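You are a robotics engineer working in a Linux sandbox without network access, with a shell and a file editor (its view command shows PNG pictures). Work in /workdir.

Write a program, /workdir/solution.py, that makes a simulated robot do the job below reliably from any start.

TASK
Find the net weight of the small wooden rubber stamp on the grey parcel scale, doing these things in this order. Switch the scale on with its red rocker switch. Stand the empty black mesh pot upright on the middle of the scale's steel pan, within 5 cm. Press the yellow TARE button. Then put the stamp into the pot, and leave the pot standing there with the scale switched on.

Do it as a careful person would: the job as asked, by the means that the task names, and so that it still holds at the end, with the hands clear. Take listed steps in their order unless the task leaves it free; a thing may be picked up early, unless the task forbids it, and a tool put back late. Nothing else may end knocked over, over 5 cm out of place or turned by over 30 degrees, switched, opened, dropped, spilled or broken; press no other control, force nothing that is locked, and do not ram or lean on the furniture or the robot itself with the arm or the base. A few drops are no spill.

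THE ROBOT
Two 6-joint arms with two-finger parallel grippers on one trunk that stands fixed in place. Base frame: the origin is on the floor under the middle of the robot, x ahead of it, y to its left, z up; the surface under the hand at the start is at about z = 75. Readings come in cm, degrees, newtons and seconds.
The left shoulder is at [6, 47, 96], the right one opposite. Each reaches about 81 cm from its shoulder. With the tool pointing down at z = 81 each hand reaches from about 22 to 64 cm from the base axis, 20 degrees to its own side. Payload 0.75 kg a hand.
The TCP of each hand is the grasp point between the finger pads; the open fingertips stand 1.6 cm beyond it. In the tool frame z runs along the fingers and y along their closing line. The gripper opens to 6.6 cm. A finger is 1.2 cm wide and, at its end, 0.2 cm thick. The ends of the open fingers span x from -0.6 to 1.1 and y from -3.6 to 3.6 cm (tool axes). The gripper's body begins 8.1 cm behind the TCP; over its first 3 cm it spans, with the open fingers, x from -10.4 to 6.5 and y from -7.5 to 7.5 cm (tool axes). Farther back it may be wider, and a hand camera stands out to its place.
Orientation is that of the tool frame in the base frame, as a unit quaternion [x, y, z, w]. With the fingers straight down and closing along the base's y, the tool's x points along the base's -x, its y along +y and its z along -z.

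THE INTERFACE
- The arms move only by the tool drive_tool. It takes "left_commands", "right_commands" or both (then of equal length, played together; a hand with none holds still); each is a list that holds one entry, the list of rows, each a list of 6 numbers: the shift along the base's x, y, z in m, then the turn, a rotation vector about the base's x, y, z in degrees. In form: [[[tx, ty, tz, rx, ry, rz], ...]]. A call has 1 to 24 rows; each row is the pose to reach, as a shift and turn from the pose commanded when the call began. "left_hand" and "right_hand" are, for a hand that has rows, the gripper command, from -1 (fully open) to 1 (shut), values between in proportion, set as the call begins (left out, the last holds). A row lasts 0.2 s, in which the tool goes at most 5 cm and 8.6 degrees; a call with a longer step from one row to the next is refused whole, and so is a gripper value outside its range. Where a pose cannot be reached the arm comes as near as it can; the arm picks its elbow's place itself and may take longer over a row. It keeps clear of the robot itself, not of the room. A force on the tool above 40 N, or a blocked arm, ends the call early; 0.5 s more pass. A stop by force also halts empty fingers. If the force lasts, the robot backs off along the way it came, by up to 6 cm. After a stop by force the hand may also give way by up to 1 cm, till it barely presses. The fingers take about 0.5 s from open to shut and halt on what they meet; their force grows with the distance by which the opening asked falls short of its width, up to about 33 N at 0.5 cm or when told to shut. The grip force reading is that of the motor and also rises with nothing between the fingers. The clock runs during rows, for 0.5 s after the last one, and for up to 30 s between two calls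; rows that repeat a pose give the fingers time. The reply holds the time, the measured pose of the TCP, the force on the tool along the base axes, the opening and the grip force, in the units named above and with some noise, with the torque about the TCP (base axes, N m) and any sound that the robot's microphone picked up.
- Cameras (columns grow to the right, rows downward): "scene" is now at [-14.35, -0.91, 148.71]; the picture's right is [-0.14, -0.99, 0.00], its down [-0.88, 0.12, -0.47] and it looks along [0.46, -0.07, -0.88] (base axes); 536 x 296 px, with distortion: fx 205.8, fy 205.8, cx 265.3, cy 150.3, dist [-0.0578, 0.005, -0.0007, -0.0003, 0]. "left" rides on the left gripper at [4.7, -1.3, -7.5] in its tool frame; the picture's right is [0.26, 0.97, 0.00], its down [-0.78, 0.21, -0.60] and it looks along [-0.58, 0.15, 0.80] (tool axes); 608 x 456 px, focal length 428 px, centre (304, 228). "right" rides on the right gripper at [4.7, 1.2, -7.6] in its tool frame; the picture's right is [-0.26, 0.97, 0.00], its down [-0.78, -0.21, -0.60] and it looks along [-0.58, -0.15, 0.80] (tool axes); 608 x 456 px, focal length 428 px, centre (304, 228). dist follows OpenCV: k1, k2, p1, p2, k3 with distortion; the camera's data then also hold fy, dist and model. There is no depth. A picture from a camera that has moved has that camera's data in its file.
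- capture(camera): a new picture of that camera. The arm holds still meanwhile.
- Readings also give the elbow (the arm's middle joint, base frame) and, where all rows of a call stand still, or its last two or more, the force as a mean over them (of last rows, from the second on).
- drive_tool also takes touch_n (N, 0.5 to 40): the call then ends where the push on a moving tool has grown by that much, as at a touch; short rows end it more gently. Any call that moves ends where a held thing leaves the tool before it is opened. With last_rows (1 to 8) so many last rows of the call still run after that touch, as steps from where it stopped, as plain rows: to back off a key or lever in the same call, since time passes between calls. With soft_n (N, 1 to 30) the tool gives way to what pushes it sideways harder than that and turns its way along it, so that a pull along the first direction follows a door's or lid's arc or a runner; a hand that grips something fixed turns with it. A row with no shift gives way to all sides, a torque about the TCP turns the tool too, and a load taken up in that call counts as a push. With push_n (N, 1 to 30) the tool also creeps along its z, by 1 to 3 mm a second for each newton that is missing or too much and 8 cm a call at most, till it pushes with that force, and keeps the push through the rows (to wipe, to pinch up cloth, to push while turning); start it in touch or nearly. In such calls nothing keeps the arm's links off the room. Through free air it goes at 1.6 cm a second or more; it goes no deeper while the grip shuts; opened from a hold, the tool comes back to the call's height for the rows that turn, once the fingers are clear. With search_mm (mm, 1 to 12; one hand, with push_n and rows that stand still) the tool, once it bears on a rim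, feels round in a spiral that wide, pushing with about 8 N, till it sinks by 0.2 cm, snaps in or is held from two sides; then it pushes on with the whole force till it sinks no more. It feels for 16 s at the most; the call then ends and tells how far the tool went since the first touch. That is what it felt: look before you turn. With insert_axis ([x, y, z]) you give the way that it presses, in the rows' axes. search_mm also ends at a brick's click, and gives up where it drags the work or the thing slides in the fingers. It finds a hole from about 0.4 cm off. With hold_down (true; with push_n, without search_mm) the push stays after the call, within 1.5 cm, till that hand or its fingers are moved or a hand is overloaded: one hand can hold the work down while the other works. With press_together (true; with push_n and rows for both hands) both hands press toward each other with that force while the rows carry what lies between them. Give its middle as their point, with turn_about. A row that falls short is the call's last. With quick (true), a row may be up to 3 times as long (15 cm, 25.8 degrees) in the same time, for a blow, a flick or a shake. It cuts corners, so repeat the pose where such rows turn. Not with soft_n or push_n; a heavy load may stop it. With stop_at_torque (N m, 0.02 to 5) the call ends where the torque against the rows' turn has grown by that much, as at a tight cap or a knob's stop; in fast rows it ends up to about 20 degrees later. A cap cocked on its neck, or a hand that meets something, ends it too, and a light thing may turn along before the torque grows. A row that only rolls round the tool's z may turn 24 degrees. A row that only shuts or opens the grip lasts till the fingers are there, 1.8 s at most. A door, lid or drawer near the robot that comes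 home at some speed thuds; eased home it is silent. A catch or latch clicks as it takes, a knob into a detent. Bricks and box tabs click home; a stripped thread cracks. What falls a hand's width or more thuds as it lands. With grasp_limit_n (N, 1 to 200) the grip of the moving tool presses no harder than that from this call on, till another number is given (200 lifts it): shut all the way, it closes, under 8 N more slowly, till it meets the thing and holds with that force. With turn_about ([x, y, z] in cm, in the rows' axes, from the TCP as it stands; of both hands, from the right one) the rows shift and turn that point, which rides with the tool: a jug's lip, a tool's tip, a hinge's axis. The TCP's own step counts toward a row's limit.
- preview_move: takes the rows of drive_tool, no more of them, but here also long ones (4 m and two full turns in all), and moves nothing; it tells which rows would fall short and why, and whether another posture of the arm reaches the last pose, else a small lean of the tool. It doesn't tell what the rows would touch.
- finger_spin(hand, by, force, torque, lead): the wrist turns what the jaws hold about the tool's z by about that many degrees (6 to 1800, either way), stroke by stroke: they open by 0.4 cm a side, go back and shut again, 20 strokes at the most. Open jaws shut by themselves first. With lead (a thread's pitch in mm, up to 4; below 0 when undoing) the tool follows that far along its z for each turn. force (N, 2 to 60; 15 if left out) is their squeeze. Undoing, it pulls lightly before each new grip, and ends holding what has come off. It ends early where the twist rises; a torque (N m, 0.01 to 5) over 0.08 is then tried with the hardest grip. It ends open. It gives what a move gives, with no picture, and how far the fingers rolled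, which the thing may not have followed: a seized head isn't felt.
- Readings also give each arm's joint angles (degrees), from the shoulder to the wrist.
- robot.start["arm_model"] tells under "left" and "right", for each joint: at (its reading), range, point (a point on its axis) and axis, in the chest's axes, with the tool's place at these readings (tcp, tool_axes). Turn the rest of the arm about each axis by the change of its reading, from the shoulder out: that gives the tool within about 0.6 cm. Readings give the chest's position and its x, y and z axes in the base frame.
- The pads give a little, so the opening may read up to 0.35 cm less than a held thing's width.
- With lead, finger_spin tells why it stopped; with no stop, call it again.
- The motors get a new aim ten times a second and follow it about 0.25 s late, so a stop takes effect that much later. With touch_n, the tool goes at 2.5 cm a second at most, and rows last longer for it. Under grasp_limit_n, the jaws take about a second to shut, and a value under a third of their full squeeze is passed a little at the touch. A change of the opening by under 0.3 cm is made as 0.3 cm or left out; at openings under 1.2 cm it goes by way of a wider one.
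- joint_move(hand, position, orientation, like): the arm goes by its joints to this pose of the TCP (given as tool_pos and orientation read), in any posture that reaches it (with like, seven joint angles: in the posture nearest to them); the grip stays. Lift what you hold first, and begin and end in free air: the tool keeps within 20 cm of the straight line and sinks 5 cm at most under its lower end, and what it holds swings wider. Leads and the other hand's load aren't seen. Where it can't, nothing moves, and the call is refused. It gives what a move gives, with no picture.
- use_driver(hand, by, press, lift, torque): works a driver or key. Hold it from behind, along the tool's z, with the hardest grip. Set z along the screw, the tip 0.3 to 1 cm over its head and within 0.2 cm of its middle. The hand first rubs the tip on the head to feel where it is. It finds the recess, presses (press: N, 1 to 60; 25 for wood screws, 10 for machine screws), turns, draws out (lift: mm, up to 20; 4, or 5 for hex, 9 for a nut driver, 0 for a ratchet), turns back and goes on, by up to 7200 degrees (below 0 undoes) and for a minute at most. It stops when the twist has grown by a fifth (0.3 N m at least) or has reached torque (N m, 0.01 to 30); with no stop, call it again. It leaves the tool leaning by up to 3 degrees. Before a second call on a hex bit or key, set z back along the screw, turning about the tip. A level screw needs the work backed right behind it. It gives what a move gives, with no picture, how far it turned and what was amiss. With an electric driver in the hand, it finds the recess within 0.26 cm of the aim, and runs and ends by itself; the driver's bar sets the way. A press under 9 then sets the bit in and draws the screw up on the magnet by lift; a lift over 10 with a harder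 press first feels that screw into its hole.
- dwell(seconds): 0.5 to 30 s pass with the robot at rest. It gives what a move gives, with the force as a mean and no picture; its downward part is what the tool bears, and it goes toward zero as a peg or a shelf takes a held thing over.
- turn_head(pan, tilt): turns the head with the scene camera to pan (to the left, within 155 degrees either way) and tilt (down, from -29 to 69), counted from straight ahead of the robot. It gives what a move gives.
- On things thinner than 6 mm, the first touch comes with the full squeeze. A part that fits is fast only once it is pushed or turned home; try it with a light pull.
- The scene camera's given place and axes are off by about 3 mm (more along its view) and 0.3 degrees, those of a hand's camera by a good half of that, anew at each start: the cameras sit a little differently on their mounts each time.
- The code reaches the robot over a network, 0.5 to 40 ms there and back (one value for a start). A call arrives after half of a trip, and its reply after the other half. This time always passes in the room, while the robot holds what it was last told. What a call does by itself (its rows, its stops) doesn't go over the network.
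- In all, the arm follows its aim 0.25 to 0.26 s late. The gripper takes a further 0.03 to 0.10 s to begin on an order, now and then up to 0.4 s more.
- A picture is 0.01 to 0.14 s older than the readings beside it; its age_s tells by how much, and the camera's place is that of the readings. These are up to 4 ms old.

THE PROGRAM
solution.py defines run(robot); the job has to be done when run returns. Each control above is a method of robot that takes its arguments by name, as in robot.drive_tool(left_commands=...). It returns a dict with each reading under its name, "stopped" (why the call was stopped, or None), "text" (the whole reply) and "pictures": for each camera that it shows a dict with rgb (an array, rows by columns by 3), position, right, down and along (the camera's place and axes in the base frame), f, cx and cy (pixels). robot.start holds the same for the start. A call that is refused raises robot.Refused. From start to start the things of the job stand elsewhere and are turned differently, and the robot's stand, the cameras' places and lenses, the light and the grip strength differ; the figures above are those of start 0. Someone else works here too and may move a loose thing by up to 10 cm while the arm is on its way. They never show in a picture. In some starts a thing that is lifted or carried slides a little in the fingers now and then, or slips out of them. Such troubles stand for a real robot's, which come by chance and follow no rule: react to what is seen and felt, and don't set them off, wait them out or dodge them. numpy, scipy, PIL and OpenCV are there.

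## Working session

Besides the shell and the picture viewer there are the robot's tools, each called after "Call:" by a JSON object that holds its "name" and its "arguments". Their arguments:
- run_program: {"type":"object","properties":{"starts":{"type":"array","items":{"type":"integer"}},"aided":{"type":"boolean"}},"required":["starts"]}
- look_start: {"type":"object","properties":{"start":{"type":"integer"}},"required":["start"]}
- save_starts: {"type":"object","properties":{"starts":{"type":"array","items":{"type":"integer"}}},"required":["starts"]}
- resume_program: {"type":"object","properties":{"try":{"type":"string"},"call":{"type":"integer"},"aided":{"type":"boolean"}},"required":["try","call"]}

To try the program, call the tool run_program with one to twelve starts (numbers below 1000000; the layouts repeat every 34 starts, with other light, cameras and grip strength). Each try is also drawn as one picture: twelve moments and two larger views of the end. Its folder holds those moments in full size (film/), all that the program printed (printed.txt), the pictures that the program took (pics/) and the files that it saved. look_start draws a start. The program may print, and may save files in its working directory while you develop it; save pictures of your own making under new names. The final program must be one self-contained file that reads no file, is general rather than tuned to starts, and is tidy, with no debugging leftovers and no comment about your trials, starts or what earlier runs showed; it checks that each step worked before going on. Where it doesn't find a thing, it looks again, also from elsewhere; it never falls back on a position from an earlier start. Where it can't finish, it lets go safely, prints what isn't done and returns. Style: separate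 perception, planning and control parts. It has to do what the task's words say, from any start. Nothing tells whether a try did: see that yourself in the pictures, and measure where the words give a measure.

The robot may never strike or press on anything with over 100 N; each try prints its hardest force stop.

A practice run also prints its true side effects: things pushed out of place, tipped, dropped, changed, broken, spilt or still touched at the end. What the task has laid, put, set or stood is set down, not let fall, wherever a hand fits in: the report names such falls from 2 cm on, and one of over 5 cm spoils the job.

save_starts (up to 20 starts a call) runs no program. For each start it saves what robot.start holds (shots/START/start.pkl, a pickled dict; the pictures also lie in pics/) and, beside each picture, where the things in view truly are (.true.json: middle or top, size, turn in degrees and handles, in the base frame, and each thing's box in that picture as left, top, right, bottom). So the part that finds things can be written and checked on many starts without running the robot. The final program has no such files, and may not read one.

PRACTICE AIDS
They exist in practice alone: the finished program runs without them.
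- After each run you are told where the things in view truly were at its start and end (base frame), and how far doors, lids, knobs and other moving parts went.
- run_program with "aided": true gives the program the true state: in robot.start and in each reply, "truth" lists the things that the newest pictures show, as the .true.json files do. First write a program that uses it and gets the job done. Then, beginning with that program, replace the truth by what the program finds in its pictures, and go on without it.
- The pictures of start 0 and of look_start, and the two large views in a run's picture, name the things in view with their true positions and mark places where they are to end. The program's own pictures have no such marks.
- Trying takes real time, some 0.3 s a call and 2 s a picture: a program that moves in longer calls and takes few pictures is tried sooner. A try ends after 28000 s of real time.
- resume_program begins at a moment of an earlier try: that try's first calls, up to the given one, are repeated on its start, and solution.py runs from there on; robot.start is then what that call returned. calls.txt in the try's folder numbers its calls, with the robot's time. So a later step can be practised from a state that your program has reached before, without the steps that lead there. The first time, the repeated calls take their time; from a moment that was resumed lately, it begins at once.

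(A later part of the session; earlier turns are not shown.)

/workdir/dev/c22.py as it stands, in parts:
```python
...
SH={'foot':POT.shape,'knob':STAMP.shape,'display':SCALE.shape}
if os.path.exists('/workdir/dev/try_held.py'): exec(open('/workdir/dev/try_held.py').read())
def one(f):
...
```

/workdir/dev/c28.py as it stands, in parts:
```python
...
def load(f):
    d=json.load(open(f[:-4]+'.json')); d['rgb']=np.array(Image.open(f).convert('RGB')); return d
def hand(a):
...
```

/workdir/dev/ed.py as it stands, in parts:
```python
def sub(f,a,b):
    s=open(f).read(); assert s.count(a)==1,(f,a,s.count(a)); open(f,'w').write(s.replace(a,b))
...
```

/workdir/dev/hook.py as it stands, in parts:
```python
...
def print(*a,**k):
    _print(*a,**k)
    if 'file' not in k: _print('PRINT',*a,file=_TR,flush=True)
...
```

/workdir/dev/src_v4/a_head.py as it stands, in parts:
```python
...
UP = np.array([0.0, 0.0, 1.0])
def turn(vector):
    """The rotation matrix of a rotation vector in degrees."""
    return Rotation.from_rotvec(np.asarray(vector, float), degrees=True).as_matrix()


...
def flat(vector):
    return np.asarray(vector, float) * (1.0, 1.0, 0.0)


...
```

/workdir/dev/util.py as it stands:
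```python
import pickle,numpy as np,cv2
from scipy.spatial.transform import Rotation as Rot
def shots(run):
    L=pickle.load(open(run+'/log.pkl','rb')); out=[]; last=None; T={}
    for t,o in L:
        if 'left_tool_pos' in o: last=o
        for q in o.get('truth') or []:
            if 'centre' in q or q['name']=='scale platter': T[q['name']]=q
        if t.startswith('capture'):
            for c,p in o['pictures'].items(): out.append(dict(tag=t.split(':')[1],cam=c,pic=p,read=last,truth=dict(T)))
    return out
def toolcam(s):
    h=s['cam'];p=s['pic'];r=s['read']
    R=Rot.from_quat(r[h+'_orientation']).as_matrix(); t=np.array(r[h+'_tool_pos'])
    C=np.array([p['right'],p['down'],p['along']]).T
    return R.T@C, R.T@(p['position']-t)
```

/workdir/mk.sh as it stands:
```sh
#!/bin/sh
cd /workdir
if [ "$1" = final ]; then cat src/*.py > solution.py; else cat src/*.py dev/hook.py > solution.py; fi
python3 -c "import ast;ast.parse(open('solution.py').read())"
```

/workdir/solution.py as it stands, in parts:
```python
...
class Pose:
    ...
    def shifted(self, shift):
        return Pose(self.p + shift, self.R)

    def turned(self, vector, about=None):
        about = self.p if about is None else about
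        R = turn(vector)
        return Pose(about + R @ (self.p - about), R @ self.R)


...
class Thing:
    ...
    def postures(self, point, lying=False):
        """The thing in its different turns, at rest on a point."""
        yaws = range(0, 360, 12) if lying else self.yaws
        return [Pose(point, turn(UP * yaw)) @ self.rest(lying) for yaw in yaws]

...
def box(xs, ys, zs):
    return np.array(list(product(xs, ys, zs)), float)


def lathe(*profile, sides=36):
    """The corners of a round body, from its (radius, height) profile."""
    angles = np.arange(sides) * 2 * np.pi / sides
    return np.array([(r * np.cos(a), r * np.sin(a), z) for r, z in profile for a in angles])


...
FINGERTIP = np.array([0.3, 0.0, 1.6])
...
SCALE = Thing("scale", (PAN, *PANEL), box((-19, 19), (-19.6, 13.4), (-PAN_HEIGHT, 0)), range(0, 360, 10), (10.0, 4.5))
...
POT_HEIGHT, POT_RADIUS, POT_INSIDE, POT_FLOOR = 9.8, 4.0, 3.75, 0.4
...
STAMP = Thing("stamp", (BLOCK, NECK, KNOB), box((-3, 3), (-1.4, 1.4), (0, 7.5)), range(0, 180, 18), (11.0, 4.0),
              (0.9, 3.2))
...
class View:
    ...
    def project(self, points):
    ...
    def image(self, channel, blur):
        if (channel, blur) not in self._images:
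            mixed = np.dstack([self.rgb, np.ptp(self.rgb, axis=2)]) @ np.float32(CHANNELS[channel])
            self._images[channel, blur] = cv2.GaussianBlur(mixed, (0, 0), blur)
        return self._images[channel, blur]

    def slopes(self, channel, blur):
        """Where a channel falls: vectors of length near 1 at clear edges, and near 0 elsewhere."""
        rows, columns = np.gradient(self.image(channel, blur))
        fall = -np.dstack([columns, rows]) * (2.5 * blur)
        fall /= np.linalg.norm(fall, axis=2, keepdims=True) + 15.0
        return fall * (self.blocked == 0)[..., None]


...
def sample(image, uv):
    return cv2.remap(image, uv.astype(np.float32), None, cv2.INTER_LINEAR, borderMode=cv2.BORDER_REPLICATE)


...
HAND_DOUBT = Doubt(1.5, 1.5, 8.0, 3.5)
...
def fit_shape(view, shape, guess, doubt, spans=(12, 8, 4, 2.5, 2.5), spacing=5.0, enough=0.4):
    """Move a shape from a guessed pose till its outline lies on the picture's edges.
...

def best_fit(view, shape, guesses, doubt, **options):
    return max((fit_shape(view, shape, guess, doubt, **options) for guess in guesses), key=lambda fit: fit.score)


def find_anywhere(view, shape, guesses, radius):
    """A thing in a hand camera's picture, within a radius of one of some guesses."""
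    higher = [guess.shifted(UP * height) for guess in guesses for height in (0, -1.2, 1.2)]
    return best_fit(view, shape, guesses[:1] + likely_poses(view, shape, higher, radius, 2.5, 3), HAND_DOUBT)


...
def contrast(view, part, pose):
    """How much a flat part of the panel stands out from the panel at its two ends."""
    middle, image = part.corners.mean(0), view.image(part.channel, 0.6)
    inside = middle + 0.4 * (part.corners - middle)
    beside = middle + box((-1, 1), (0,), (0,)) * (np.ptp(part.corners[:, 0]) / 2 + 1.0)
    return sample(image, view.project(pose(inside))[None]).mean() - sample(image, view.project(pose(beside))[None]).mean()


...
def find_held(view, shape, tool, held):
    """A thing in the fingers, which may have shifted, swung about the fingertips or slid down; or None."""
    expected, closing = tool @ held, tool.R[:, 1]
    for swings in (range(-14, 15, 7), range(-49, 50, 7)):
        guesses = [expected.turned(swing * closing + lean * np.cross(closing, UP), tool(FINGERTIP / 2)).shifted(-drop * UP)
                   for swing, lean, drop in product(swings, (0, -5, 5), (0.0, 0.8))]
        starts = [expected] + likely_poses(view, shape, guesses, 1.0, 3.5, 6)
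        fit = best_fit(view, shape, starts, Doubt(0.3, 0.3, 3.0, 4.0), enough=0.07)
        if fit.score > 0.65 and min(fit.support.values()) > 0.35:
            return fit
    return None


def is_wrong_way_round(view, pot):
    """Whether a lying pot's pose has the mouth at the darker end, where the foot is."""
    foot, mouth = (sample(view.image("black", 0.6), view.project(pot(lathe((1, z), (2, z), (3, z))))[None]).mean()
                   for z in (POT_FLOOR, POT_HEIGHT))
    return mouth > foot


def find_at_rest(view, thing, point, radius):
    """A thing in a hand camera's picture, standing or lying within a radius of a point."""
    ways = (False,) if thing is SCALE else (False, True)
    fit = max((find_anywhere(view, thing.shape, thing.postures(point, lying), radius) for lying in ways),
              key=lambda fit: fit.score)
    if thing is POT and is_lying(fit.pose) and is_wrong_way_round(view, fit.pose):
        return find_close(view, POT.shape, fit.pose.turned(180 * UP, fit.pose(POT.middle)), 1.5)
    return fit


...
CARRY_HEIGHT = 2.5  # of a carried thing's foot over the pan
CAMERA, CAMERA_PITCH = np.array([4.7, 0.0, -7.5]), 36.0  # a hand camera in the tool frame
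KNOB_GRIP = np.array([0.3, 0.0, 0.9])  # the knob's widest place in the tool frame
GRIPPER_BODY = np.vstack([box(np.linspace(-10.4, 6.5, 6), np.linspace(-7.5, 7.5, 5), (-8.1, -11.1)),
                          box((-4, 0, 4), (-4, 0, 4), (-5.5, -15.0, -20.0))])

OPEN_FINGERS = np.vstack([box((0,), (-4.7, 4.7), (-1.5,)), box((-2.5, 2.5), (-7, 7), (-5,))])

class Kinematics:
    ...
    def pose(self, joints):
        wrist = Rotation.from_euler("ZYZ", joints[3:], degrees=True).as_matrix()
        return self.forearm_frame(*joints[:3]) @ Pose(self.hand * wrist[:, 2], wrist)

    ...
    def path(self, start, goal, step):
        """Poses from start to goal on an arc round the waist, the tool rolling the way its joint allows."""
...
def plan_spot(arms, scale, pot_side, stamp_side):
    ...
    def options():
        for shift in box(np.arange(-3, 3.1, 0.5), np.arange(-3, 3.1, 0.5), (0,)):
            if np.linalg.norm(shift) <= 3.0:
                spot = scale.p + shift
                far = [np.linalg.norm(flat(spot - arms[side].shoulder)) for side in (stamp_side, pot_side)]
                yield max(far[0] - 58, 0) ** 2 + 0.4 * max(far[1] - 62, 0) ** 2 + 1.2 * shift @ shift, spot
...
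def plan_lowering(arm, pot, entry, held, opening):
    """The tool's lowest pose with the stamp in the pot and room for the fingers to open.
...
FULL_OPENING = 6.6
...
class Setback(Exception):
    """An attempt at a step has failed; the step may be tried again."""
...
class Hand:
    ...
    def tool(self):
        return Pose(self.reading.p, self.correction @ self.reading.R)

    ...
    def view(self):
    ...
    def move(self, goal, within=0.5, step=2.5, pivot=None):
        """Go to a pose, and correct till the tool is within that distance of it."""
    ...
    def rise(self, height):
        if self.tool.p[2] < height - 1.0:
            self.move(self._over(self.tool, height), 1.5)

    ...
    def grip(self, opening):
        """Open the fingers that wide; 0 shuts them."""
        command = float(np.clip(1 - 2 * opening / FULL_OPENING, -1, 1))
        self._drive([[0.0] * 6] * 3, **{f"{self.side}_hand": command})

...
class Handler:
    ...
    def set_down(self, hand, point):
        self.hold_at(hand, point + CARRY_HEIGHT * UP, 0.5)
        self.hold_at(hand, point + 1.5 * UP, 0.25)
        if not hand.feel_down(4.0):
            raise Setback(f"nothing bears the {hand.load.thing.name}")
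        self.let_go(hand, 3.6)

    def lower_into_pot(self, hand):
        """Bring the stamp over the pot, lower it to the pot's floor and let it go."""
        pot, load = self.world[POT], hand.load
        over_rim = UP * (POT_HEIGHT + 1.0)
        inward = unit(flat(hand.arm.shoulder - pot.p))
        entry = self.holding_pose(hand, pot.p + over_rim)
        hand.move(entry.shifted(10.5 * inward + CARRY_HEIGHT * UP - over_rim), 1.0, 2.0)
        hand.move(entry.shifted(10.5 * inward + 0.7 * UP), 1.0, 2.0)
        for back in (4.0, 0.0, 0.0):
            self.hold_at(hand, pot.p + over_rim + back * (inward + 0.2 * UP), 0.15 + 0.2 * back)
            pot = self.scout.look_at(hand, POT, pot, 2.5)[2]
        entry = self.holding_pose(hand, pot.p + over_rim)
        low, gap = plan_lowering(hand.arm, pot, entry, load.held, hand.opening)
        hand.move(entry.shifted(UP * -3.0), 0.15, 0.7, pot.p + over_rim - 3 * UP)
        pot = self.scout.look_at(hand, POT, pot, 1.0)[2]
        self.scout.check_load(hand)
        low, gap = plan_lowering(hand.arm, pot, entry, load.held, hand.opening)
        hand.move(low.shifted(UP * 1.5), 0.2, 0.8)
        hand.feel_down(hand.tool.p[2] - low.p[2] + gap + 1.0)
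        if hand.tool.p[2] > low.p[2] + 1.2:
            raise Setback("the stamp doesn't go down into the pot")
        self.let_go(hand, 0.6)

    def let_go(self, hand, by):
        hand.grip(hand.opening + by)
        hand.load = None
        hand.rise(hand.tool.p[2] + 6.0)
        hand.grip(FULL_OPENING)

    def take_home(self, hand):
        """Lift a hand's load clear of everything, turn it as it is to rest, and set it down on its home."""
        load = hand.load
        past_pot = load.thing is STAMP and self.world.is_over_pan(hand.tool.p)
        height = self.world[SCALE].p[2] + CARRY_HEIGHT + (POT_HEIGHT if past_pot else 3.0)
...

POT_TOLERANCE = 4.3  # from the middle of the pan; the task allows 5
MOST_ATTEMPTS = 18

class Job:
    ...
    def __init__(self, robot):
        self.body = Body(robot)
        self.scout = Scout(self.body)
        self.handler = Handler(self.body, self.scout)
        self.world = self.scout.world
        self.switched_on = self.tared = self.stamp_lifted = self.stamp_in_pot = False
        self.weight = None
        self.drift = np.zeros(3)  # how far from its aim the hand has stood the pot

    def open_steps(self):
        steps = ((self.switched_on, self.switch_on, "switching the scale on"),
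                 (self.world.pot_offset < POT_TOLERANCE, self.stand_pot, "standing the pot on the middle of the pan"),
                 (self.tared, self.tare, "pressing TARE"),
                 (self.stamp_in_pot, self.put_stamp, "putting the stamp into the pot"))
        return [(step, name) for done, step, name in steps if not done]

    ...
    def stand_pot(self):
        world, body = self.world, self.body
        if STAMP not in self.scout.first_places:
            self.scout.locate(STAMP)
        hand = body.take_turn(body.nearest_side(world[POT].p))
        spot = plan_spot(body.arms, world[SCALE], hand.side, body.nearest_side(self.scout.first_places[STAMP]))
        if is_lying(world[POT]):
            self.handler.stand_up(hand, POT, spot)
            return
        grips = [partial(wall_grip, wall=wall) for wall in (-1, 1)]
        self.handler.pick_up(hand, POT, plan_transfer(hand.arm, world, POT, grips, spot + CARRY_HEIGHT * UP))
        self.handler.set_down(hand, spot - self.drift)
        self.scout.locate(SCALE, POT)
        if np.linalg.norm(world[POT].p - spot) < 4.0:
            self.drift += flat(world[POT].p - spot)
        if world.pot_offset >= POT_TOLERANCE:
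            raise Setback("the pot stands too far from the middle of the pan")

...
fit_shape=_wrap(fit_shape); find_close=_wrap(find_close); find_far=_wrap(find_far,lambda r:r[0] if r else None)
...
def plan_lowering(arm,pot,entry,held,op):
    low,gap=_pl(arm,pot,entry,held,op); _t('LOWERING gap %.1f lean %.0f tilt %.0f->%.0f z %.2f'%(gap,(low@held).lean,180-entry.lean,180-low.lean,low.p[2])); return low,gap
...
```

```bash
cd /workdir && cat > dev/c29.py <<'EOF'
from lib import *
import glob,re
num=r'\[\s*([-\d.]+)[, ]+([-\d.]+)[, ]+([-\d.]+)\s*\]'
for R in sorted(glob.glob('/workdir/runs/025_start*')):
    out=[]; s=None
    for l in open(R+'/trace.txt'):
        if l.startswith('LOCATED scale'):
            a=[np.array(list(map(float,m))) for m in re.findall(num,l)]; yaw=float(re.search(r'yaw (\S+)',l)[1])
            s=(a[0]+turn(UP*yaw)@(0,3.1,0),a[1])
        elif l.startswith('LOCATED pot'):
            a=[np.array(list(map(float,m))) for m in re.findall(num,l)]
            if a[0][2]>79: out.append('%.1f/%.1f'%(np.linalg.norm(flat(a[0]-s[0])),np.linalg.norm(flat(a[1]-s[1])))); last=a[1]
        elif l.startswith('LOWERING'): g=l.strip()[9:]
    print(R[-3:],'measured/true',*out,'| from left shoulder %.1f centre %.1f'%(np.linalg.norm(last[:2]-(6,47)),np.linalg.norm(s[1][:2]-(6,47))),g)
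EOF
cd dev && python3 c29.py; grep -n 'SETBACK\|STAND_UP\|HELD\|thud\|LOCATED stamp\|slip' ../runs/025_start121/trace.txt | cut -c1-170; grep -n -B6 -A3 'SETBACK' ../runs/025_start123/trace.txt | cut -c1-190
```

```text
114 measured/true 4.8/5.1 4.8/5.1 1.3/1.7 1.3/1.7 1.3/1.7 1.4/1.7 | from left shoulder 66.4 centre 68.0 gap 1.8 lean 4 tilt 35->31 z 90.99
115 measured/true 3.6/3.6 3.6/3.6 3.6/3.6 3.4/3.5 | from left shoulder 49.6 centre 49.1 gap 0.0 lean 6 tilt 13->7 z 88.80
116 measured/true 0.7/0.5 0.6/0.5 0.5/0.5 0.6/0.6 | from left shoulder 58.1 centre 58.6 gap 0.1 lean 4 tilt 21->17 z 89.86
117 measured/true 3.1/3.3 3.1/3.3 3.1/3.3 3.6/3.8 | from left shoulder 67.5 centre 70.9 gap 1.8 lean 4 tilt 37->33 z 90.80
118 measured/true 3.3/3.5 3.3/3.5 3.3/3.5 4.3/4.7 2.7/2.9 2.6/2.9 | from left shoulder 65.2 centre 68.1 gap 1.3 lean 8 tilt 34->26 z 89.91
119 measured/true 2.2/2.5 2.2/2.5 2.2/2.5 2.7/2.9 | from left shoulder 62.2 centre 65.0 gap 0.5 lean 11 tilt 33->23 z 89.24
120 measured/true 2.9/3.0 2.9/3.0 2.9/3.0 2.7/2.9 | from left shoulder 56.4 centre 56.1 gap 0.0 lean 12 tilt 20->8 z 89.28
121 measured/true 0.2/0.4 0.3/0.4 0.3/0.4 0.2/0.4 0.2/0.4 0.3/0.4 0.2/0.4 0.8/0.9 | from left shoulder 59.0 centre 59.7 gap 0.0 lean 8 tilt 21->13 z 88.79
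122 measured/true 2.5/2.6 2.4/2.6 2.5/2.6 3.2/3.4 | from left shoulder 64.6 centre 67.6 gap 1.3 lean 6 tilt 34->28 z 90.00
123 measured/true 1.8/1.9 1.8/1.9 1.8/1.9 2.5/2.6 | from left shoulder 59.3 centre 61.7 gap 0.0 lean 12 tilt 24->12 z 88.99
124 measured/true 2.5/2.6 2.5/2.6 2.5/2.6 2.7/2.7 | from left shoulder 60.5 centre 62.3 gap 0.4 lean 11 tilt 28->16 z 88.62
125 measured/true 2.7/2.9 2.8/2.9 2.7/2.9 2.7/3.0 | from left shoulder 58.7 centre 58.8 gap 0.0 lean 11 tilt 25->13 z 89.12
45:LOCATED stamp [36.49 32.66 75.  ] lean 0 yaw 66 true [36.7, 33.3, 78.7] 0 -113.0
63:   HELD [-1.09  4.34  8.42] moved [ 0.74  0.33 -0.03] turned [-5.23  0.71 -0.43]
66:   HELD [-0.91  4.16  8.01] moved [ 0.17 -0.18 -0.41] turned [1.71 0.19 0.01]
69:   HELD [-0.94  4.16  8.  ] moved [-0.03 -0.01 -0.02] turned [ 0.43 -0.09 -1.7 ]
123:LOCATED stamp [36.49 32.64 75.  ] lean 0 yaw 66 true [36.7, 33.3, 78.7] 0 -113.0
143:   HELD [-2.23  0.08  6.47] moved [-0.07  0.07 -0.06] turned [ 0.44 -0.19 -0.74]
145:SETBACK the stamp has slipped out of the fingers
146:PRINT Setback: the stamp has slipped out of the fingers.
181:LOCATED stamp [31.75 34.7  75.47] lean 89 yaw -115 true [32.0, 33.7, 76.4] 89 69.0
182:STAND_UP stamp left cost 347.9 {'tilt': 35, 'wall': 0}
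201:   HELD [-6.   -0.06  1.21] moved [-0.08 -0.1   0.  ] turned [ 0.57 -0.69  1.27]
206:   HELD [-6.02 -0.02  1.7 ] moved [-0.02  0.04  0.5 ] turned [-0.21  3.39 -0.13]
211:   HELD [-5.96 -0.07  1.68] moved [ 0.07 -0.05 -0.02] turned [0.25 0.57 0.21]
229:LOCATED stamp [34.1  30.72 75.  ] lean 0 yaw 113 true [36.5, 32.6, 76.4] 89 -62.0
234:SETBACK the stamp isn't where it was seen
270:LOCATED stamp [35.9  32.58 75.97] lean 92 yaw 112 true [36.5, 32.6, 76.4] 89 -62.0
271:STAND_UP stamp left cost 0.0 {'tilt': 35, 'wall': 0}
290:   HELD [-4.36  0.14  4.84] moved [0.27 0.15 0.24] turned [-0.26  3.26 -0.91]
295:   HELD [-4.15  0.18  5.05] moved [0.22 0.04 0.21] turned [-0.8   2.68  0.22]
299:   HELD [-4.12  0.61  5.04] moved [ 0.03  0.43 -0.01] turned [-2.97 -0.2  -2.56]
314:LOCATED stamp [35.21 32.23 75.  ] lean 0 yaw 124 true [35.5, 32.8, 78.7] 0 -57.0
333:   HELD [-1.89  0.1   6.85] moved [0.3  0.09 0.14] turned [-0.55  3.04 -0.57]
338:   HELD [-1.87  0.12  6.86] moved [0.03 0.02 0.01] turned [ 0.03 -0.01 -0.14]
344:   HELD [-1.87  0.1   6.81] moved [ 0.   -0.02 -0.05] turned [-0.19 -0.08  0.06]
349:   HELD [-1.92  0.13  6.88] moved [-0.06  0.04  0.06] turned [-0.02 -0.08  0.04]
359:   HELD [-1.9   0.13  6.93] moved [0.03 0.   0.05] turned [0.13 0.43 0.08]
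58- #47 t=85.3 r n=8 d=[-0.36 -0.32 -5.88]  -> [32.36, -33.91, 83.88] F [2.0, 3.0, 8.2] op 6.59 0.0 e128 
59- #48 t=86.8 r n=5 d=[-0.35  0.08 -0.13]  -> [32.12, -33.89, 83.77] F [0.7, -0.2, 4.1] op 6.59 0.1 e128 
60-fit006_foot find_close #49 score 0.88 rim 1.00/0.37 foot 0.73/0.59 p [ 34.8  -36.59  75.06] lean 0.2 true [34.6, -36.8, 79.9] tilt 0
61-   -> p [ 34.83 -36.62  75.08] correction [ 1.36 -0.17  0.01] tilt 12 q [ 25.  11. 128.   6.  31. 154.]
62- #50 t=89.2 r n=3 d=[0. 0. 0.] g=1.00 -> [32.09, -33.88, 83.74] F [7.1, 1.0, 9.4] op 0.42 33.3 e128 
63- #51 t=91.3 r n=7 d=[0.56 0.25 9.26]  -> [31.99, -33.85, 91.86] F [-2.3, 0.9, -0.1] op 0.0 25.8 e121 stopped in row 6 (right hand): the held thing left the tool; the commanded pose is now
64:SETBACK the pot has slipped out of the fingers
65-PRINT Setback: the pot has slipped out of the fingers.
66- #52 t=92.6 r n=3 d=[0. 0. 0.] g=0.03 -> [32.03, -33.84, 91.86] F [4.9, 2.1, 2.6] op 3.19 0.0 e121 
67- #53 t=94.2 r n=5 d=[ 0.06 -0.    5.73]  -> [31.97, -33.91, 96.89] F [1.8, -1.0, -10.9] op 3.19 0.1 e114 
```

```bash
cd /workdir && for s in 118 122 123; do echo == $s; n=$(grep -n LOWERING runs/025_start$s/trace.txt | head -1 | cut -d: -f1); sed -n "$((n-4)),$((n+32))p" runs/025_start$s/trace.txt | cut -c1-165; done
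```

```text
== 118
fit022_knob find_held #133 score 0.86 block 0.94/0.77 knob 0.78/0.66 p [50.1  -0.39 92.  ] lean 0.2 true [50.2, -0.1, 95.9] tilt 0
   HELD [-3.21  0.18  5.99] moved [ 0.02 -0.01 -0.01] turned [-0.02 -0.23 -0.14]
fit023_foot find_close #134 score 0.93 rim 1.00/0.38 foot 1.00/0.10 p [50.11 -0.35 80.99] lean 0.0 true [50.2, 0.0, 85.9] tilt 1
   -> p [50.12 -0.35 80.99] correction [-1.82  0.78  0.01] tilt 35 q [ -45.   50.   41.   -9.   57. -156.]
LOWERING gap 1.4 lean 8 tilt 34->26 z 90.03
 #135 t=229.7 l n=9 d=[-0.03 -0.03 -4.92]  -> [49.51, 0.41, 95.29] F [12.0, -11.7, 4.3] op 2.63 33.4 e48 
 #136 t=231.3 l n=5 d=[ 0.29 -0.06  0.25]  -> [49.54, 0.3, 95.76] F [-14.5, 13.7, -4.8] op 2.63 32.8 e47 
 #137 t=232.8 l n=5 d=[ 0.21  0.01 -0.22]  -> [49.72, 0.25, 96.13] F [-17.2, 15.0, -3.0] op 2.63 32.9 e46 
 #138 t=234.3 l n=5 d=[-0.08  0.09 -0.85]  -> [49.72, 0.28, 95.64] F [-2.3, 2.1, 3.2] op 2.63 33.1 e46 
fit024_foot find_close #139 score 1.00 rim 1.00/0.58 foot 1.00/0.15 p [50.03 -0.32 80.91] lean 0.2 true [50.2, 0.0, 85.9] tilt 1
   -> p [50.05 -0.36 80.91] correction [-1.99  0.72  0.01] tilt 35 q [ -45.   50.   46.  -10.   52. -155.]
fit025_knob find_held #140 score 0.84 block 0.94/0.79 knob 0.74/0.68 p [50.14 -0.34 88.82] lean 0.4 true [50.3, 0.0, 92.8] tilt 0
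   HELD [-3.25  0.2   6.03] moved [-0.04  0.02  0.05] turned [0.21 0.08 0.07]
LOWERING gap 1.3 lean 8 tilt 34->26 z 89.91
 #141 t=237.7 l n=10 d=[ 0.04 -1.04 -3.88]  -> [49.81, -0.28, 91.37] F [-20.0, 21.3, -3.1] op 2.63 32.8 e38 
 #142 t=239.2 l n=5 d=[ 0.16 -0.22  0.04]  -> [49.98, -0.54, 91.33] F [-21.0, 21.5, -3.5] op 2.63 33.6 e36 
 #143 t=240.4 l n=3 d=[-0.05  0.05 -0.69]  -> [49.92, -0.53, 90.92] F [-4.7, 6.4, 1.8] op 2.63 33.2 e36 
 #144 t=241.5 l n=3 d=[ 0.04 -0.01 -0.25]  -> [49.93, -0.53, 90.58] F [-12.3, 12.3, 0.8] op 2.63 33.0 e36 
 #145 t=242.7 l n=3 d=[ 0.03 -0.01 -0.25]  -> [49.95, -0.66, 90.2] F [8.3, -8.2, 4.8] op 2.63 33.5 e37 
 #146 t=243.8 l n=3 d=[ 0.02  0.07 -0.25]  -> [49.98, -0.66, 90.1] F [7.6, -8.5, 4.4] op 2.63 32.8 e37 
 #147 t=244.9 l n=3 d=[ 0.    0.07 -0.25]  -> [49.94, -0.59, 89.76] F [7.7, -8.5, 4.8] op 2.63 33.6 e38 
 #148 t=246.1 l n=3 d=[ 0.02  0.03 -0.25]  -> [49.97, -0.62, 89.81] F [0.8, -0.8, 4.5] op 2.63 33.1 e38 
 #149 t=247.2 l n=3 d=[ 0.01  0.05 -0.25]  -> [50.04, -0.65, 89.66] F [5.5, -4.9, 5.4] op 2.6 32.7 e38 
 #150 t=248.3 l n=3 d=[-0.04  0.07 -0.25]  -> [50.04, -0.6, 89.42] F [0.0, -0.6, 3.2] op 2.63 33.3 e38 
 #151 t=249.5 l n=3 d=[-0.04  0.04 -0.25]  -> [50.05, -0.57, 89.31] F [6.9, -7.1, 5.5] op 2.63 32.8 e39 
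 #152 t=250.7 l n=3 d=[-0.04  0.02 -0.25]  -> [50.01, -0.54, 89.13] F [11.2, -13.1, 12.0] op 2.6 32.8 e39 
 #153 t=251.8 l n=3 d=[-0.02  0.   -0.25]  -> [49.99, -0.55, 89.13] F [1.7, -2.7, 5.4] op 2.63 33.0 e40 
 #154 t=253.0 l n=3 d=[-0.01  0.01 -0.25]  -> [49.85, -0.54, 89.07] F [-8.4, 7.5, 2.6] op 2.6 32.8 e39 
 #155 t=254.1 l n=3 d=[ 0.08  0.   -0.25]  -> [49.89, -0.61, 89.05] F [-13.3, 11.7, 5.8] op 2.6 32.7 e39 
 #156 t=255.4 l n=3 d=[0. 0. 0.] g=0.03 -> [49.95, -0.75, 89.27] F [-4.9, 5.2, 8.5] op 3.05 0.1 e38 
 #157 t=257.0 l n=5 d=[-0.66  0.87  8.1 ]  -> [49.22, 0.4, 93.13] F [0.1, -0.4, -7.9] op 3.22 0.0 e37 
 #158 t=258.3 l n=3 d=[0. 0. 0.] g=-1.00 -> [49.3, 0.45, 93.37] F [-2.1, 2.9, -9.3] op 6.61 0.0 e37 
 #159 t=260.2 l n=6 d=[-2.03  0.24  7.65]  -> [47.7, 0.55, 101.55] F [12.9, -13.5, 1.0] op 6.61 0.1 e51 
fit026_foot find_close #160 score 0.82 rim 1.00/1.00 foot 0.56/1.00 p [49.43 -0.1  81.23] lean 2.1 true [49.3, 0.7, 85.9] tilt 1
   -> p [48.99  0.5  81.19] correction [-0.3   1.97  0.04] tilt 36 q [ -49.   42.   51.    4.   50. -163.]
WOOD 0.37546315356113624
 #161 t=262.9 l n=6 d=[-12.33  -0.38  -4.71]  -> [35.43, 0.18, 97.83] F [11.0, -18.8, 0.1] op 6.61 0.0 e61 
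== 122
fit021_knob find_held #141 score 0.80 block 0.88/0.84 knob 0.73/0.71 p [52.6   1.91 92.  ] lean 0.2 true [52.6, 1.7, 95.8] tilt 6
   HELD [-3.11  0.06  6.07] moved [ 0.01 -0.04 -0.01] turned [ 0.16  0.04 -0.02]
fit022_foot find_close #142 score 0.69 rim 1.00/0.32 foot 1.00/0.02 p [52.58  2.71 81.06] lean 4.8 true [52.5, 1.2, 85.8] tilt 0
   -> p [52.57  1.24 81.11] correction [-2.12 -0.26  0.06] tilt 38 q [ -40.   49.   42.  -16.   56. -155.]
LOWERING gap 1.7 lean 4 tilt 34->30 z 90.24
 #143 t=226.1 l n=9 d=[-0.05 -0.82 -4.62]  -> [52.04, 1.9, 96.91] F [-19.4, 17.5, -4.7] op 2.62 23.2 e40 
 #144 t=227.8 l n=6 d=[ 0.39  0.23 -1.23]  -> [52.32, 1.98, 95.75] F [-17.8, 14.9, -3.7] op 2.62 22.9 e39 
fit023_foot find_close #145 score 0.86 rim 1.00/0.61 foot 1.00/0.02 p [52.83  1.3  81.1 ] lean 2.2 true [52.5, 1.2, 85.8] tilt 0
   -> p [52.29  1.19 81.1 ] correction [-2.55  1.86  0.1 ] tilt 33 q [ -41.   54.   39.  -11.   57. -158.]
fit024_knob find_held #146 score 0.79 block 0.85/0.84 knob 0.73/0.71 p [52.34  1.23 88.92] lean 2.2 true [52.6, 1.3, 92.6] tilt 1
   HELD [-3.17  0.06  6.1 ] moved [-0.06  0.01  0.03] turned [-0.03 -0.16 -0.03]
LOWERING gap 1.3 lean 6 tilt 34->28 z 90.00
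 #147 t=231.5 l n=10 d=[-0.2  -0.91 -4.26]  -> [52.24, 1.2, 91.35] F [-20.6, 19.2, -3.2] op 2.62 23.6 e37 
 #148 t=232.6 l n=3 d=[-0.05  0.07 -0.61]  -> [52.3, 1.16, 90.95] F [-11.6, 11.1, 0.1] op 2.62 22.9 e37 
 #149 t=233.7 l n=3 d=[-0.04  0.02 -0.25]  -> [52.28, 1.19, 90.88] F [4.6, -2.6, 6.9] op 2.62 23.3 e37 
 #150 t=234.8 l n=3 d=[-0.02  0.01 -0.25]  -> [52.27, 1.19, 90.7] F [4.1, -2.0, 4.4] op 2.62 23.3 e38 
 #151 t=235.9 l n=3 d=[-0.02  0.01 -0.25]  -> [52.18, 1.22, 90.4] F [2.4, -2.4, 5.2] op 2.62 22.6 e38 
 #152 t=237.1 l n=3 d=[ 0.04 -0.01 -0.25]  -> [52.17, 1.24, 90.2] F [3.7, -3.8, 4.9] op 2.62 22.6 e38 
 #153 t=238.2 l n=3 d=[ 0.04 -0.02 -0.25]  -> [52.24, 1.11, 90.06] F [3.2, -2.8, 5.7] op 2.62 23.1 e39 
 #154 t=239.3 l n=3 d=[ 0.    0.05 -0.25]  -> [52.27, 1.15, 89.85] F [8.4, -7.1, 8.7] op 2.62 23.0 e39 
 #155 t=240.4 l n=3 d=[-0.02  0.03 -0.25]  -> [52.3, 1.13, 89.84] F [13.6, -11.9, 12.8] op 2.62 22.9 e39 
 #156 t=241.7 l n=3 d=[0. 0. 0.] g=0.02 -> [52.43, 1.16, 89.94] F [-8.1, 8.0, 3.9] op 3.22 0.0 e39 
 #157 t=243.2 l n=5 d=[-0.68  0.87  8.  ]  -> [51.52, 2.11, 94.21] F [2.0, -2.8, -7.9] op 3.22 0.0 e36 
 #158 t=244.6 l n=3 d=[0. 0. 0.] g=-1.00 -> [51.61, 2.15, 94.45] F [12.8, -11.5, -3.2] op 6.61 0.1 e36 
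 #159 t=246.2 l n=5 d=[-2.37 -0.37  6.73]  -> [49.57, 1.62, 101.8] F [19.4, -19.1, 4.0] op 6.61 0.1 e49 
fit025_foot find_close #160 score 0.82 rim 1.00/1.00 foot 0.56/1.00 p [51.51  1.29 81.17] lean 1.6 true [51.8, 1.5, 85.8] tilt 0
   -> p [51.68  1.85 81.18] correction [-1.    1.39  0.12] tilt 38 q [ -47.   43.   49.    5.   51. -163.]
WOOD 0.397778230737872
 #161 t=249.2 l n=7 d=[12.16  8.15 -6.34]  -> [61.12, 9.72, 97.49] F [-8.8, 4.9, 2.2] op 6.61 0.0 e52 
 #162 t=250.3 l n=3 d=[ 2.43 -1.62 -0.53]  -> [63.41, 8.14, 96.78] F [-22.1, 15.0, -3.4] op 6.61 0.1 e38 
 #163 t=251.8 l n=5 d=[ 2.5  -1.59 -5.19]  -> [65.88, 6.57, 91.39] F [-21.2, 15.1, 1.1] op 6.61 0.1 e36 
fit026_display find_close #164 score 0.98 pan 1.00/0.16 rocker 0.88/0.18 tare 1.00/1.00 display 1.00/1.00 p [54.67  1.02 80.42] lean 1.6 true [55.0, 0.4, 80.9] tilt 
   -> p [54.62  0.71 80.64] correction [-2.61  1.7   0.1 ] tilt 50 q [ -35.   64.   36.    5.   31. -165.]
LCD '35' shown 1.00
 #165 t=253.6 l n=5 d=[-1.17  0.71  7.32]  -> [65.04, 7.34, 95.58] F [0.7, -1.3, -8.7] op 6.61 0.0 e35 
 #166 t=257.6 l n=17 d=[-36.3   37.01   8.72]  -> [29.24, 44.02, 108.4] F [10.7, -2.7, 4.8] op 6.61 0.0 e99 
   scene pot 0.94 [51.71  1.78 80.8 ] 
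== 123
fit024_knob find_held #148 score 0.82 block 0.98/0.71 knob 0.67/0.65 p [41.84 -0.39 91.8 ] lean 0.1 true [41.7, -1.0, 95.5] tilt 1
   HELD [-2.22  0.08  6.5 ] moved [-0.02  0.02  0.03] turned [-0.18  0.04 -0.08]
fit025_foot find_close #149 score 1.00 rim 1.00/0.60 foot 1.00/0.21 p [41.88 -0.42 81.17] lean 0.0 true [41.9, -1.1, 85.8] tilt 1
   -> p [41.88 -0.42 81.17] correction [ 3.4  -3.14  0.  ] tilt 24 q [-55.  43.  50.   5.  64. 158.]
LOWERING gap 0.0 lean 12 tilt 24->12 z 89.08
 #150 t=241.6 l n=9 d=[-0.01 -0.01 -4.74]  -> [41.16, 0.13, 95.92] F [6.6, -8.5, 5.3] op 2.62 32.3 e55 
 #151 t=243.1 l n=5 d=[ 0.21 -0.11 -0.14]  -> [41.19, 0.09, 95.87] F [-13.8, 20.4, -5.7] op 2.62 33.7 e55 
 #152 t=244.7 l n=5 d=[ 0.19 -0.12 -0.06]  -> [41.42, -0.04, 95.76] F [-14.3, 20.8, -5.5] op 2.62 32.9 e54 
fit026_foot find_close #153 score 1.00 rim 1.00/0.66 foot 1.00/0.22 p [42.02 -0.37 81.09] lean 0.1 true [41.9, -1.1, 85.8] tilt 1
   -> p [41.99 -0.37 81.09] correction [ 3.39 -3.01 -0.  ] tilt 24 q [-55.  44.  54.   6.  59. 157.]
fit027_knob find_held #154 score 0.86 block 0.91/0.69 knob 0.80/0.69 p [41.99 -0.33 88.91] lean 1.5 true [41.8, -1.1, 92.7] tilt 1
   HELD [-2.24  0.02  6.51] moved [-0.02 -0.05  0.01] turned [0.96 0.44 0.67]
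LOWERING gap 0.0 lean 12 tilt 24->12 z 88.99
 #155 t=248.3 l n=11 d=[ 1.11 -0.56 -5.36]  -> [42.4, -0.7, 90.34] F [-20.0, 24.8, -4.3] op 2.62 32.9 e37 
 #156 t=249.5 l n=3 d=[-0.05  0.07 -0.59]  -> [42.46, -0.79, 90.2] F [4.2, -6.7, 6.6] op 2.62 32.6 e37 
 #157 t=250.6 l n=3 d=[-0.04  0.05 -0.25]  -> [42.44, -0.77, 89.87] F [-8.8, 10.2, 0.0] op 2.62 32.8 e37 
 #158 t=251.8 l n=3 d=[-0.02  0.04 -0.25]  -> [42.47, -0.66, 89.72] F [2.8, -3.8, 5.3] op 2.62 32.3 e37 
 #159 t=252.9 l n=3 d=[-0.04 -0.02 -0.25]  -> [42.43, -0.59, 89.44] F [2.1, -2.9, 4.5] op 2.62 32.9 e38 
 #160 t=254.1 l n=3 d=[-0.02 -0.07 -0.25]  -> [42.47, -0.62, 89.26] F [-2.7, 2.8, 3.6] op 2.62 33.3 e38 
 #161 t=255.2 l n=3 d=[-0.04 -0.05 -0.25]  -> [42.6, -0.71, 88.98] F [14.8, -19.1, 11.9] op 2.62 33.0 e39 
 #162 t=256.4 l n=3 d=[-0.12  0.01 -0.25]  -> [42.58, -0.69, 88.97] F [15.1, -19.4, 12.2] op 2.62 32.6 e39 
 #163 t=257.5 l n=3 d=[-0.11 -0.01 -0.25]  -> [42.56, -0.71, 88.95] F [15.4, -17.7, 14.7] op 2.62 32.8 e39 
 #164 t=258.7 l n=3 d=[-0.1   0.01 -0.25]  -> [42.48, -0.69, 88.93] F [-3.0, 6.3, 6.5] op 2.62 32.4 e39 
 #165 t=259.8 l n=3 d=[-0.05 -0.01 -0.25]  -> [42.48, -0.69, 88.92] F [4.9, -4.5, 11.7] op 2.62 33.2 e39 
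 #166 t=260.9 l n=3 d=[-0.05 -0.01 -0.25]  -> [42.33, -0.74, 88.85] F [-16.1, 22.5, 7.3] op 2.6 32.2 e39 
 #167 t=262.1 l n=3 d=[0. 0. 0.] g=0.03 -> [42.34, -0.73, 88.87] F [-9.2, 13.3, 7.9] op 2.81 0.0 e39 
 #168 t=263.7 l n=5 d=[-0.58  0.77  8.07]  -> [41.49, 0.2, 92.65] F [0.4, -0.1, -8.2] op 3.19 0.1 e37 
 #169 t=265.0 l n=3 d=[0. 0. 0.] g=-1.00 -> [41.52, 0.15, 93.24] F [0.6, -0.5, -7.2] op 6.59 0.1 e37 
 #170 t=266.5 l n=4 d=[-0.74  0.99  3.88]  -> [40.91, 0.97, 96.87] F [-2.6, 4.5, -9.3] op 6.59 0.0 e35 
 #171 t=267.6 l n=3 d=[-1.81  2.42  0.09]  -> [39.17, 3.28, 97.42] F [18.4, -23.3, 4.5] op 6.59 0.0 e48 
 #172 t=269.4 l n=6 d=[ 2.95 -2.21  4.  ]  -> [41.92, 0.77, 101.53] F [16.2, -20.6, 4.6] op 6.59 0.1 e59 
fit028_foot find_close #173 score 0.87 rim 1.00/0.95 foot 0.68/1.00 p [41.23 -0.13 81.46] lean 1.6 true [41.4, -0.6, 85.8] tilt 1
   -> p [41.59  0.29 81.44] correction [ 4.58 -4.03 -0.  ] tilt 32 q [-50.  36.  59.  -6.  52. 164.]
WOOD 0.38346077598414047
 #174 t=274.2 l n=16 d=[-13.29  43.35   2.97]  -> [28.97, 44.17, 106.84] F [12.7, -2.1, 4.6] op 6.59 0.1 e100 
 #175 t=277.1 r n=12 d=[ 17.35  28.9  -10.14]  -> [46.15, -15.99, 96.02] F [-13.1, -12.4, -1.5] op 6.57 0.1 e74 
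 #176 t=278.5 r n=4 d=[ 0.29  0.06 -4.48]  -> [46.46, -15.35, 92.17] F [0.8, 1.3, 5.4] op 6.57 0.1 e78 
```

```bash
cd /workdir && cat dev/ed.py && cp -r src dev/src_v5 && cat > /tmp/e1.py <<'EOF'
import sys; sys.path.insert(0,'/workdir/dev')
from ed import *
sub(V,'''def find_at_rest(view, thing, point, radius):
    """A thing in a hand camera's picture, standing or lying within a radius of a point."""
    ways = (False,) if thing is SCALE else (False, True)
    fit = max((find_anywhere(view, thing.shape, thing.postures(point, lying), radius) for lying in ways),
              key=lambda fit: fit.score)
''','''def polished(view, shape, fit):
    """A fit, or a better one from tipping it a little: an outline can catch on the pattern of the pot's mesh."""
    for _ in range(2):
        ends = [fit.pose(part.corners.mean(0)) for part in (shape[0], shape[-1])]
        guesses = [fit.pose.turned(turn(UP * a) @ (2.0, 0, 0), end) for a in range(0, 360, 90) for end in ends]
        fit = best_of([fit, best_fit(view, shape, guesses, HAND_DOUBT, spans=(4, 2.5, 2.5))])
    return fit


def find_at_rest(view, thing, point, radius):
    """A thing in a hand camera's picture, standing or lying within a radius of a point."""
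    ways = (False,) if thing is SCALE else (False, True)
    fits = (find_anywhere(view, thing.shape, thing.postures(point, lying), radius) for lying in ways)
    fit = best_of(polished(view, thing.shape, fit) for fit in fits)
''')
sub(V,'''def best_fit(view, shape, guesses, doubt, **options):
    return max((fit_shape(view, shape, guess, doubt, **options) for guess in guesses), key=lambda fit: fit.score)
''','''def best_of(fits):
    return max(fits, key=lambda fit: fit.score)


def best_fit(view, shape, guesses, doubt, **options):
    return best_of(fit_shape(view, shape, guess, doubt, **options) for guess in guesses)
''')
sub(V,'''    return sample(image, view.project(pose(inside))[None]).mean() - sample(image, view.project(pose(beside))[None]).mean()
''','''    return view.mean_at(part.channel, pose(inside)) - view.mean_at(part.channel, pose(beside))
''')
sub(V,'''    middle, image = part.corners.mean(0), view.image(part.channel, 0.6)
''','''    middle = part.corners.mean(0)
''')
sub(V,'''    def slopes(self, channel, blur):
''','''    def mean_at(self, channel, points):
        return sample(self.image(channel, 0.6), self.project(points)[None]).mean()

    def slopes(self, channel, blur):
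''')
sub(V,'''    foot, mouth = (sample(view.image("black", 0.6), view.project(pot(lathe((1, z), (2, z), (3, z))))[None]).mean()
                   for z in (POT_FLOOR, POT_HEIGHT))
''','''    foot, mouth = (view.mean_at("black", pot(lathe((1, z), (2, z), (3, z)))) for z in (POT_FLOOR, POT_HEIGHT))
''')
sub(V,'''    expected, closing = tool @ held, tool.R[:, 1]
''','''    expected, closing, pivot = tool @ held, tool.R[:, 1], tool(FINGERTIP / 2)
''')
sub(V,"UP), tool(FINGERTIP / 2)).shifted","UP), pivot).shifted")
sub(P,'''        for shift in box(np.arange(-3, 3.1, 0.5), np.arange(-3, 3.1, 0.5), (0,)):
            if np.linalg.norm(shift) <= 3.0:
''','''        ticks = np.linspace(-MOST_SHIFT, MOST_SHIFT, 21)
        for shift in box(ticks, ticks, (0,)):
            if np.linalg.norm(shift) <= MOST_SHIFT:
''')
sub(P,'''CAMERA, CAMERA_PITCH''','''MOST_SHIFT = 2.3  # of the pot's spot from the middle of the pan, for the sake of reach
CAMERA, CAMERA_PITCH''')
sub(P,'''(-5.5, -15.0, -20.0))])

OPEN''','''(-5.5, -15.0, -20.0))])
OPEN''')
sub(J,'''        low, gap = plan_lowering(hand.arm, pot, entry, load.held, hand.opening)
        hand.move(entry.shifted(UP * -3.0)''','''        hand.move(entry.shifted(UP * -3.0)''')
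sub(J,'''            raise Setback("the stamp doesn't go down into the pot")
        self.let_go(hand, 0.6)

    def let_go(self, hand, by):
        hand.grip(hand.opening + by)
        hand.load = None
        hand.rise(hand.tool.p[2] + 6.0)
        hand.grip(FULL_OPENING)
''','''            raise Setback("the stamp doesn't go down into the pot")
        self.let_go(hand, 0.6, entry)

    def let_go(self, hand, by, way_out=None):
        """Open the fingers by so much, draw back to a pose or upward, and open them fully there."""
        hand.grip(hand.opening + by)
        hand.load = None
        if way_out:
            hand.move(way_out, 1.5, 1.0)
        else:
            hand.rise(hand.tool.p[2] + 6.0)
        hand.grip(FULL_OPENING)
''')
sub(J,'''POT_TOLERANCE = 4.3  # from the middle of the pan; the task allows 5
''','''# How far from the middle of the pan the pot may be seen. The task allows 5, and putting the stamp in may shift it.
WELL_CENTRED, CENTRED = 3.5, 4.6
''')
sub(J,'''        self.drift = np.zeros(3)  # how far from its aim the hand has stood the pot

''','''        self.placings = 0
        self.drift = np.zeros(3)  # how far from its aim the hand has stood the pot

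    @property
    def pot_stands(self):
        return self.world.pot_offset < (CENTRED if self.tared or self.placings > 2 else WELL_CENTRED)

''')
sub(J,"(self.world.pot_offset < POT_TOLERANCE, self.stand_pot","(self.pot_stands, self.stand_pot")
sub(J,'''        world, body = self.world, self.body
        if STAMP not in''','''        world, body = self.world, self.body
        self.tared = self.tared and self.stamp_lifted  # an empty pot that is stood anew is tared anew
        if STAMP not in''')
sub(J,'''        self.handler.set_down(hand, spot - self.drift)
''','''        self.handler.set_down(hand, spot - self.drift)
        self.placings += 1
''')
sub(J,"        if world.pot_offset >= POT_TOLERANCE:","        if not self.pot_stands:")
EOF
python3 /tmp/e1.py && ./mk.sh && awk 'length>120{print FILENAME": "FNR}' src/*.py; python3 -m pyflakes solution.py 2>&1 | head
```

```text
def sub(f,a,b):
    s=open(f).read(); assert s.count(a)==1,(f,a,s.count(a)); open(f,'w').write(s.replace(a,b))
def cut(f,a,b,new=''):
    s=open(f).read(); i=s.index(a); j=s.index(b,i) if b else len(s); open(f,'w').write(s[:i]+new+s[j:])
A,S,V,P,H,J=['/workdir/src/'+n+'.py' for n in('a_head','b_shapes','c_vision','d_plan','e_hand','f_job')]
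python3.13: No module named pyflakes
```

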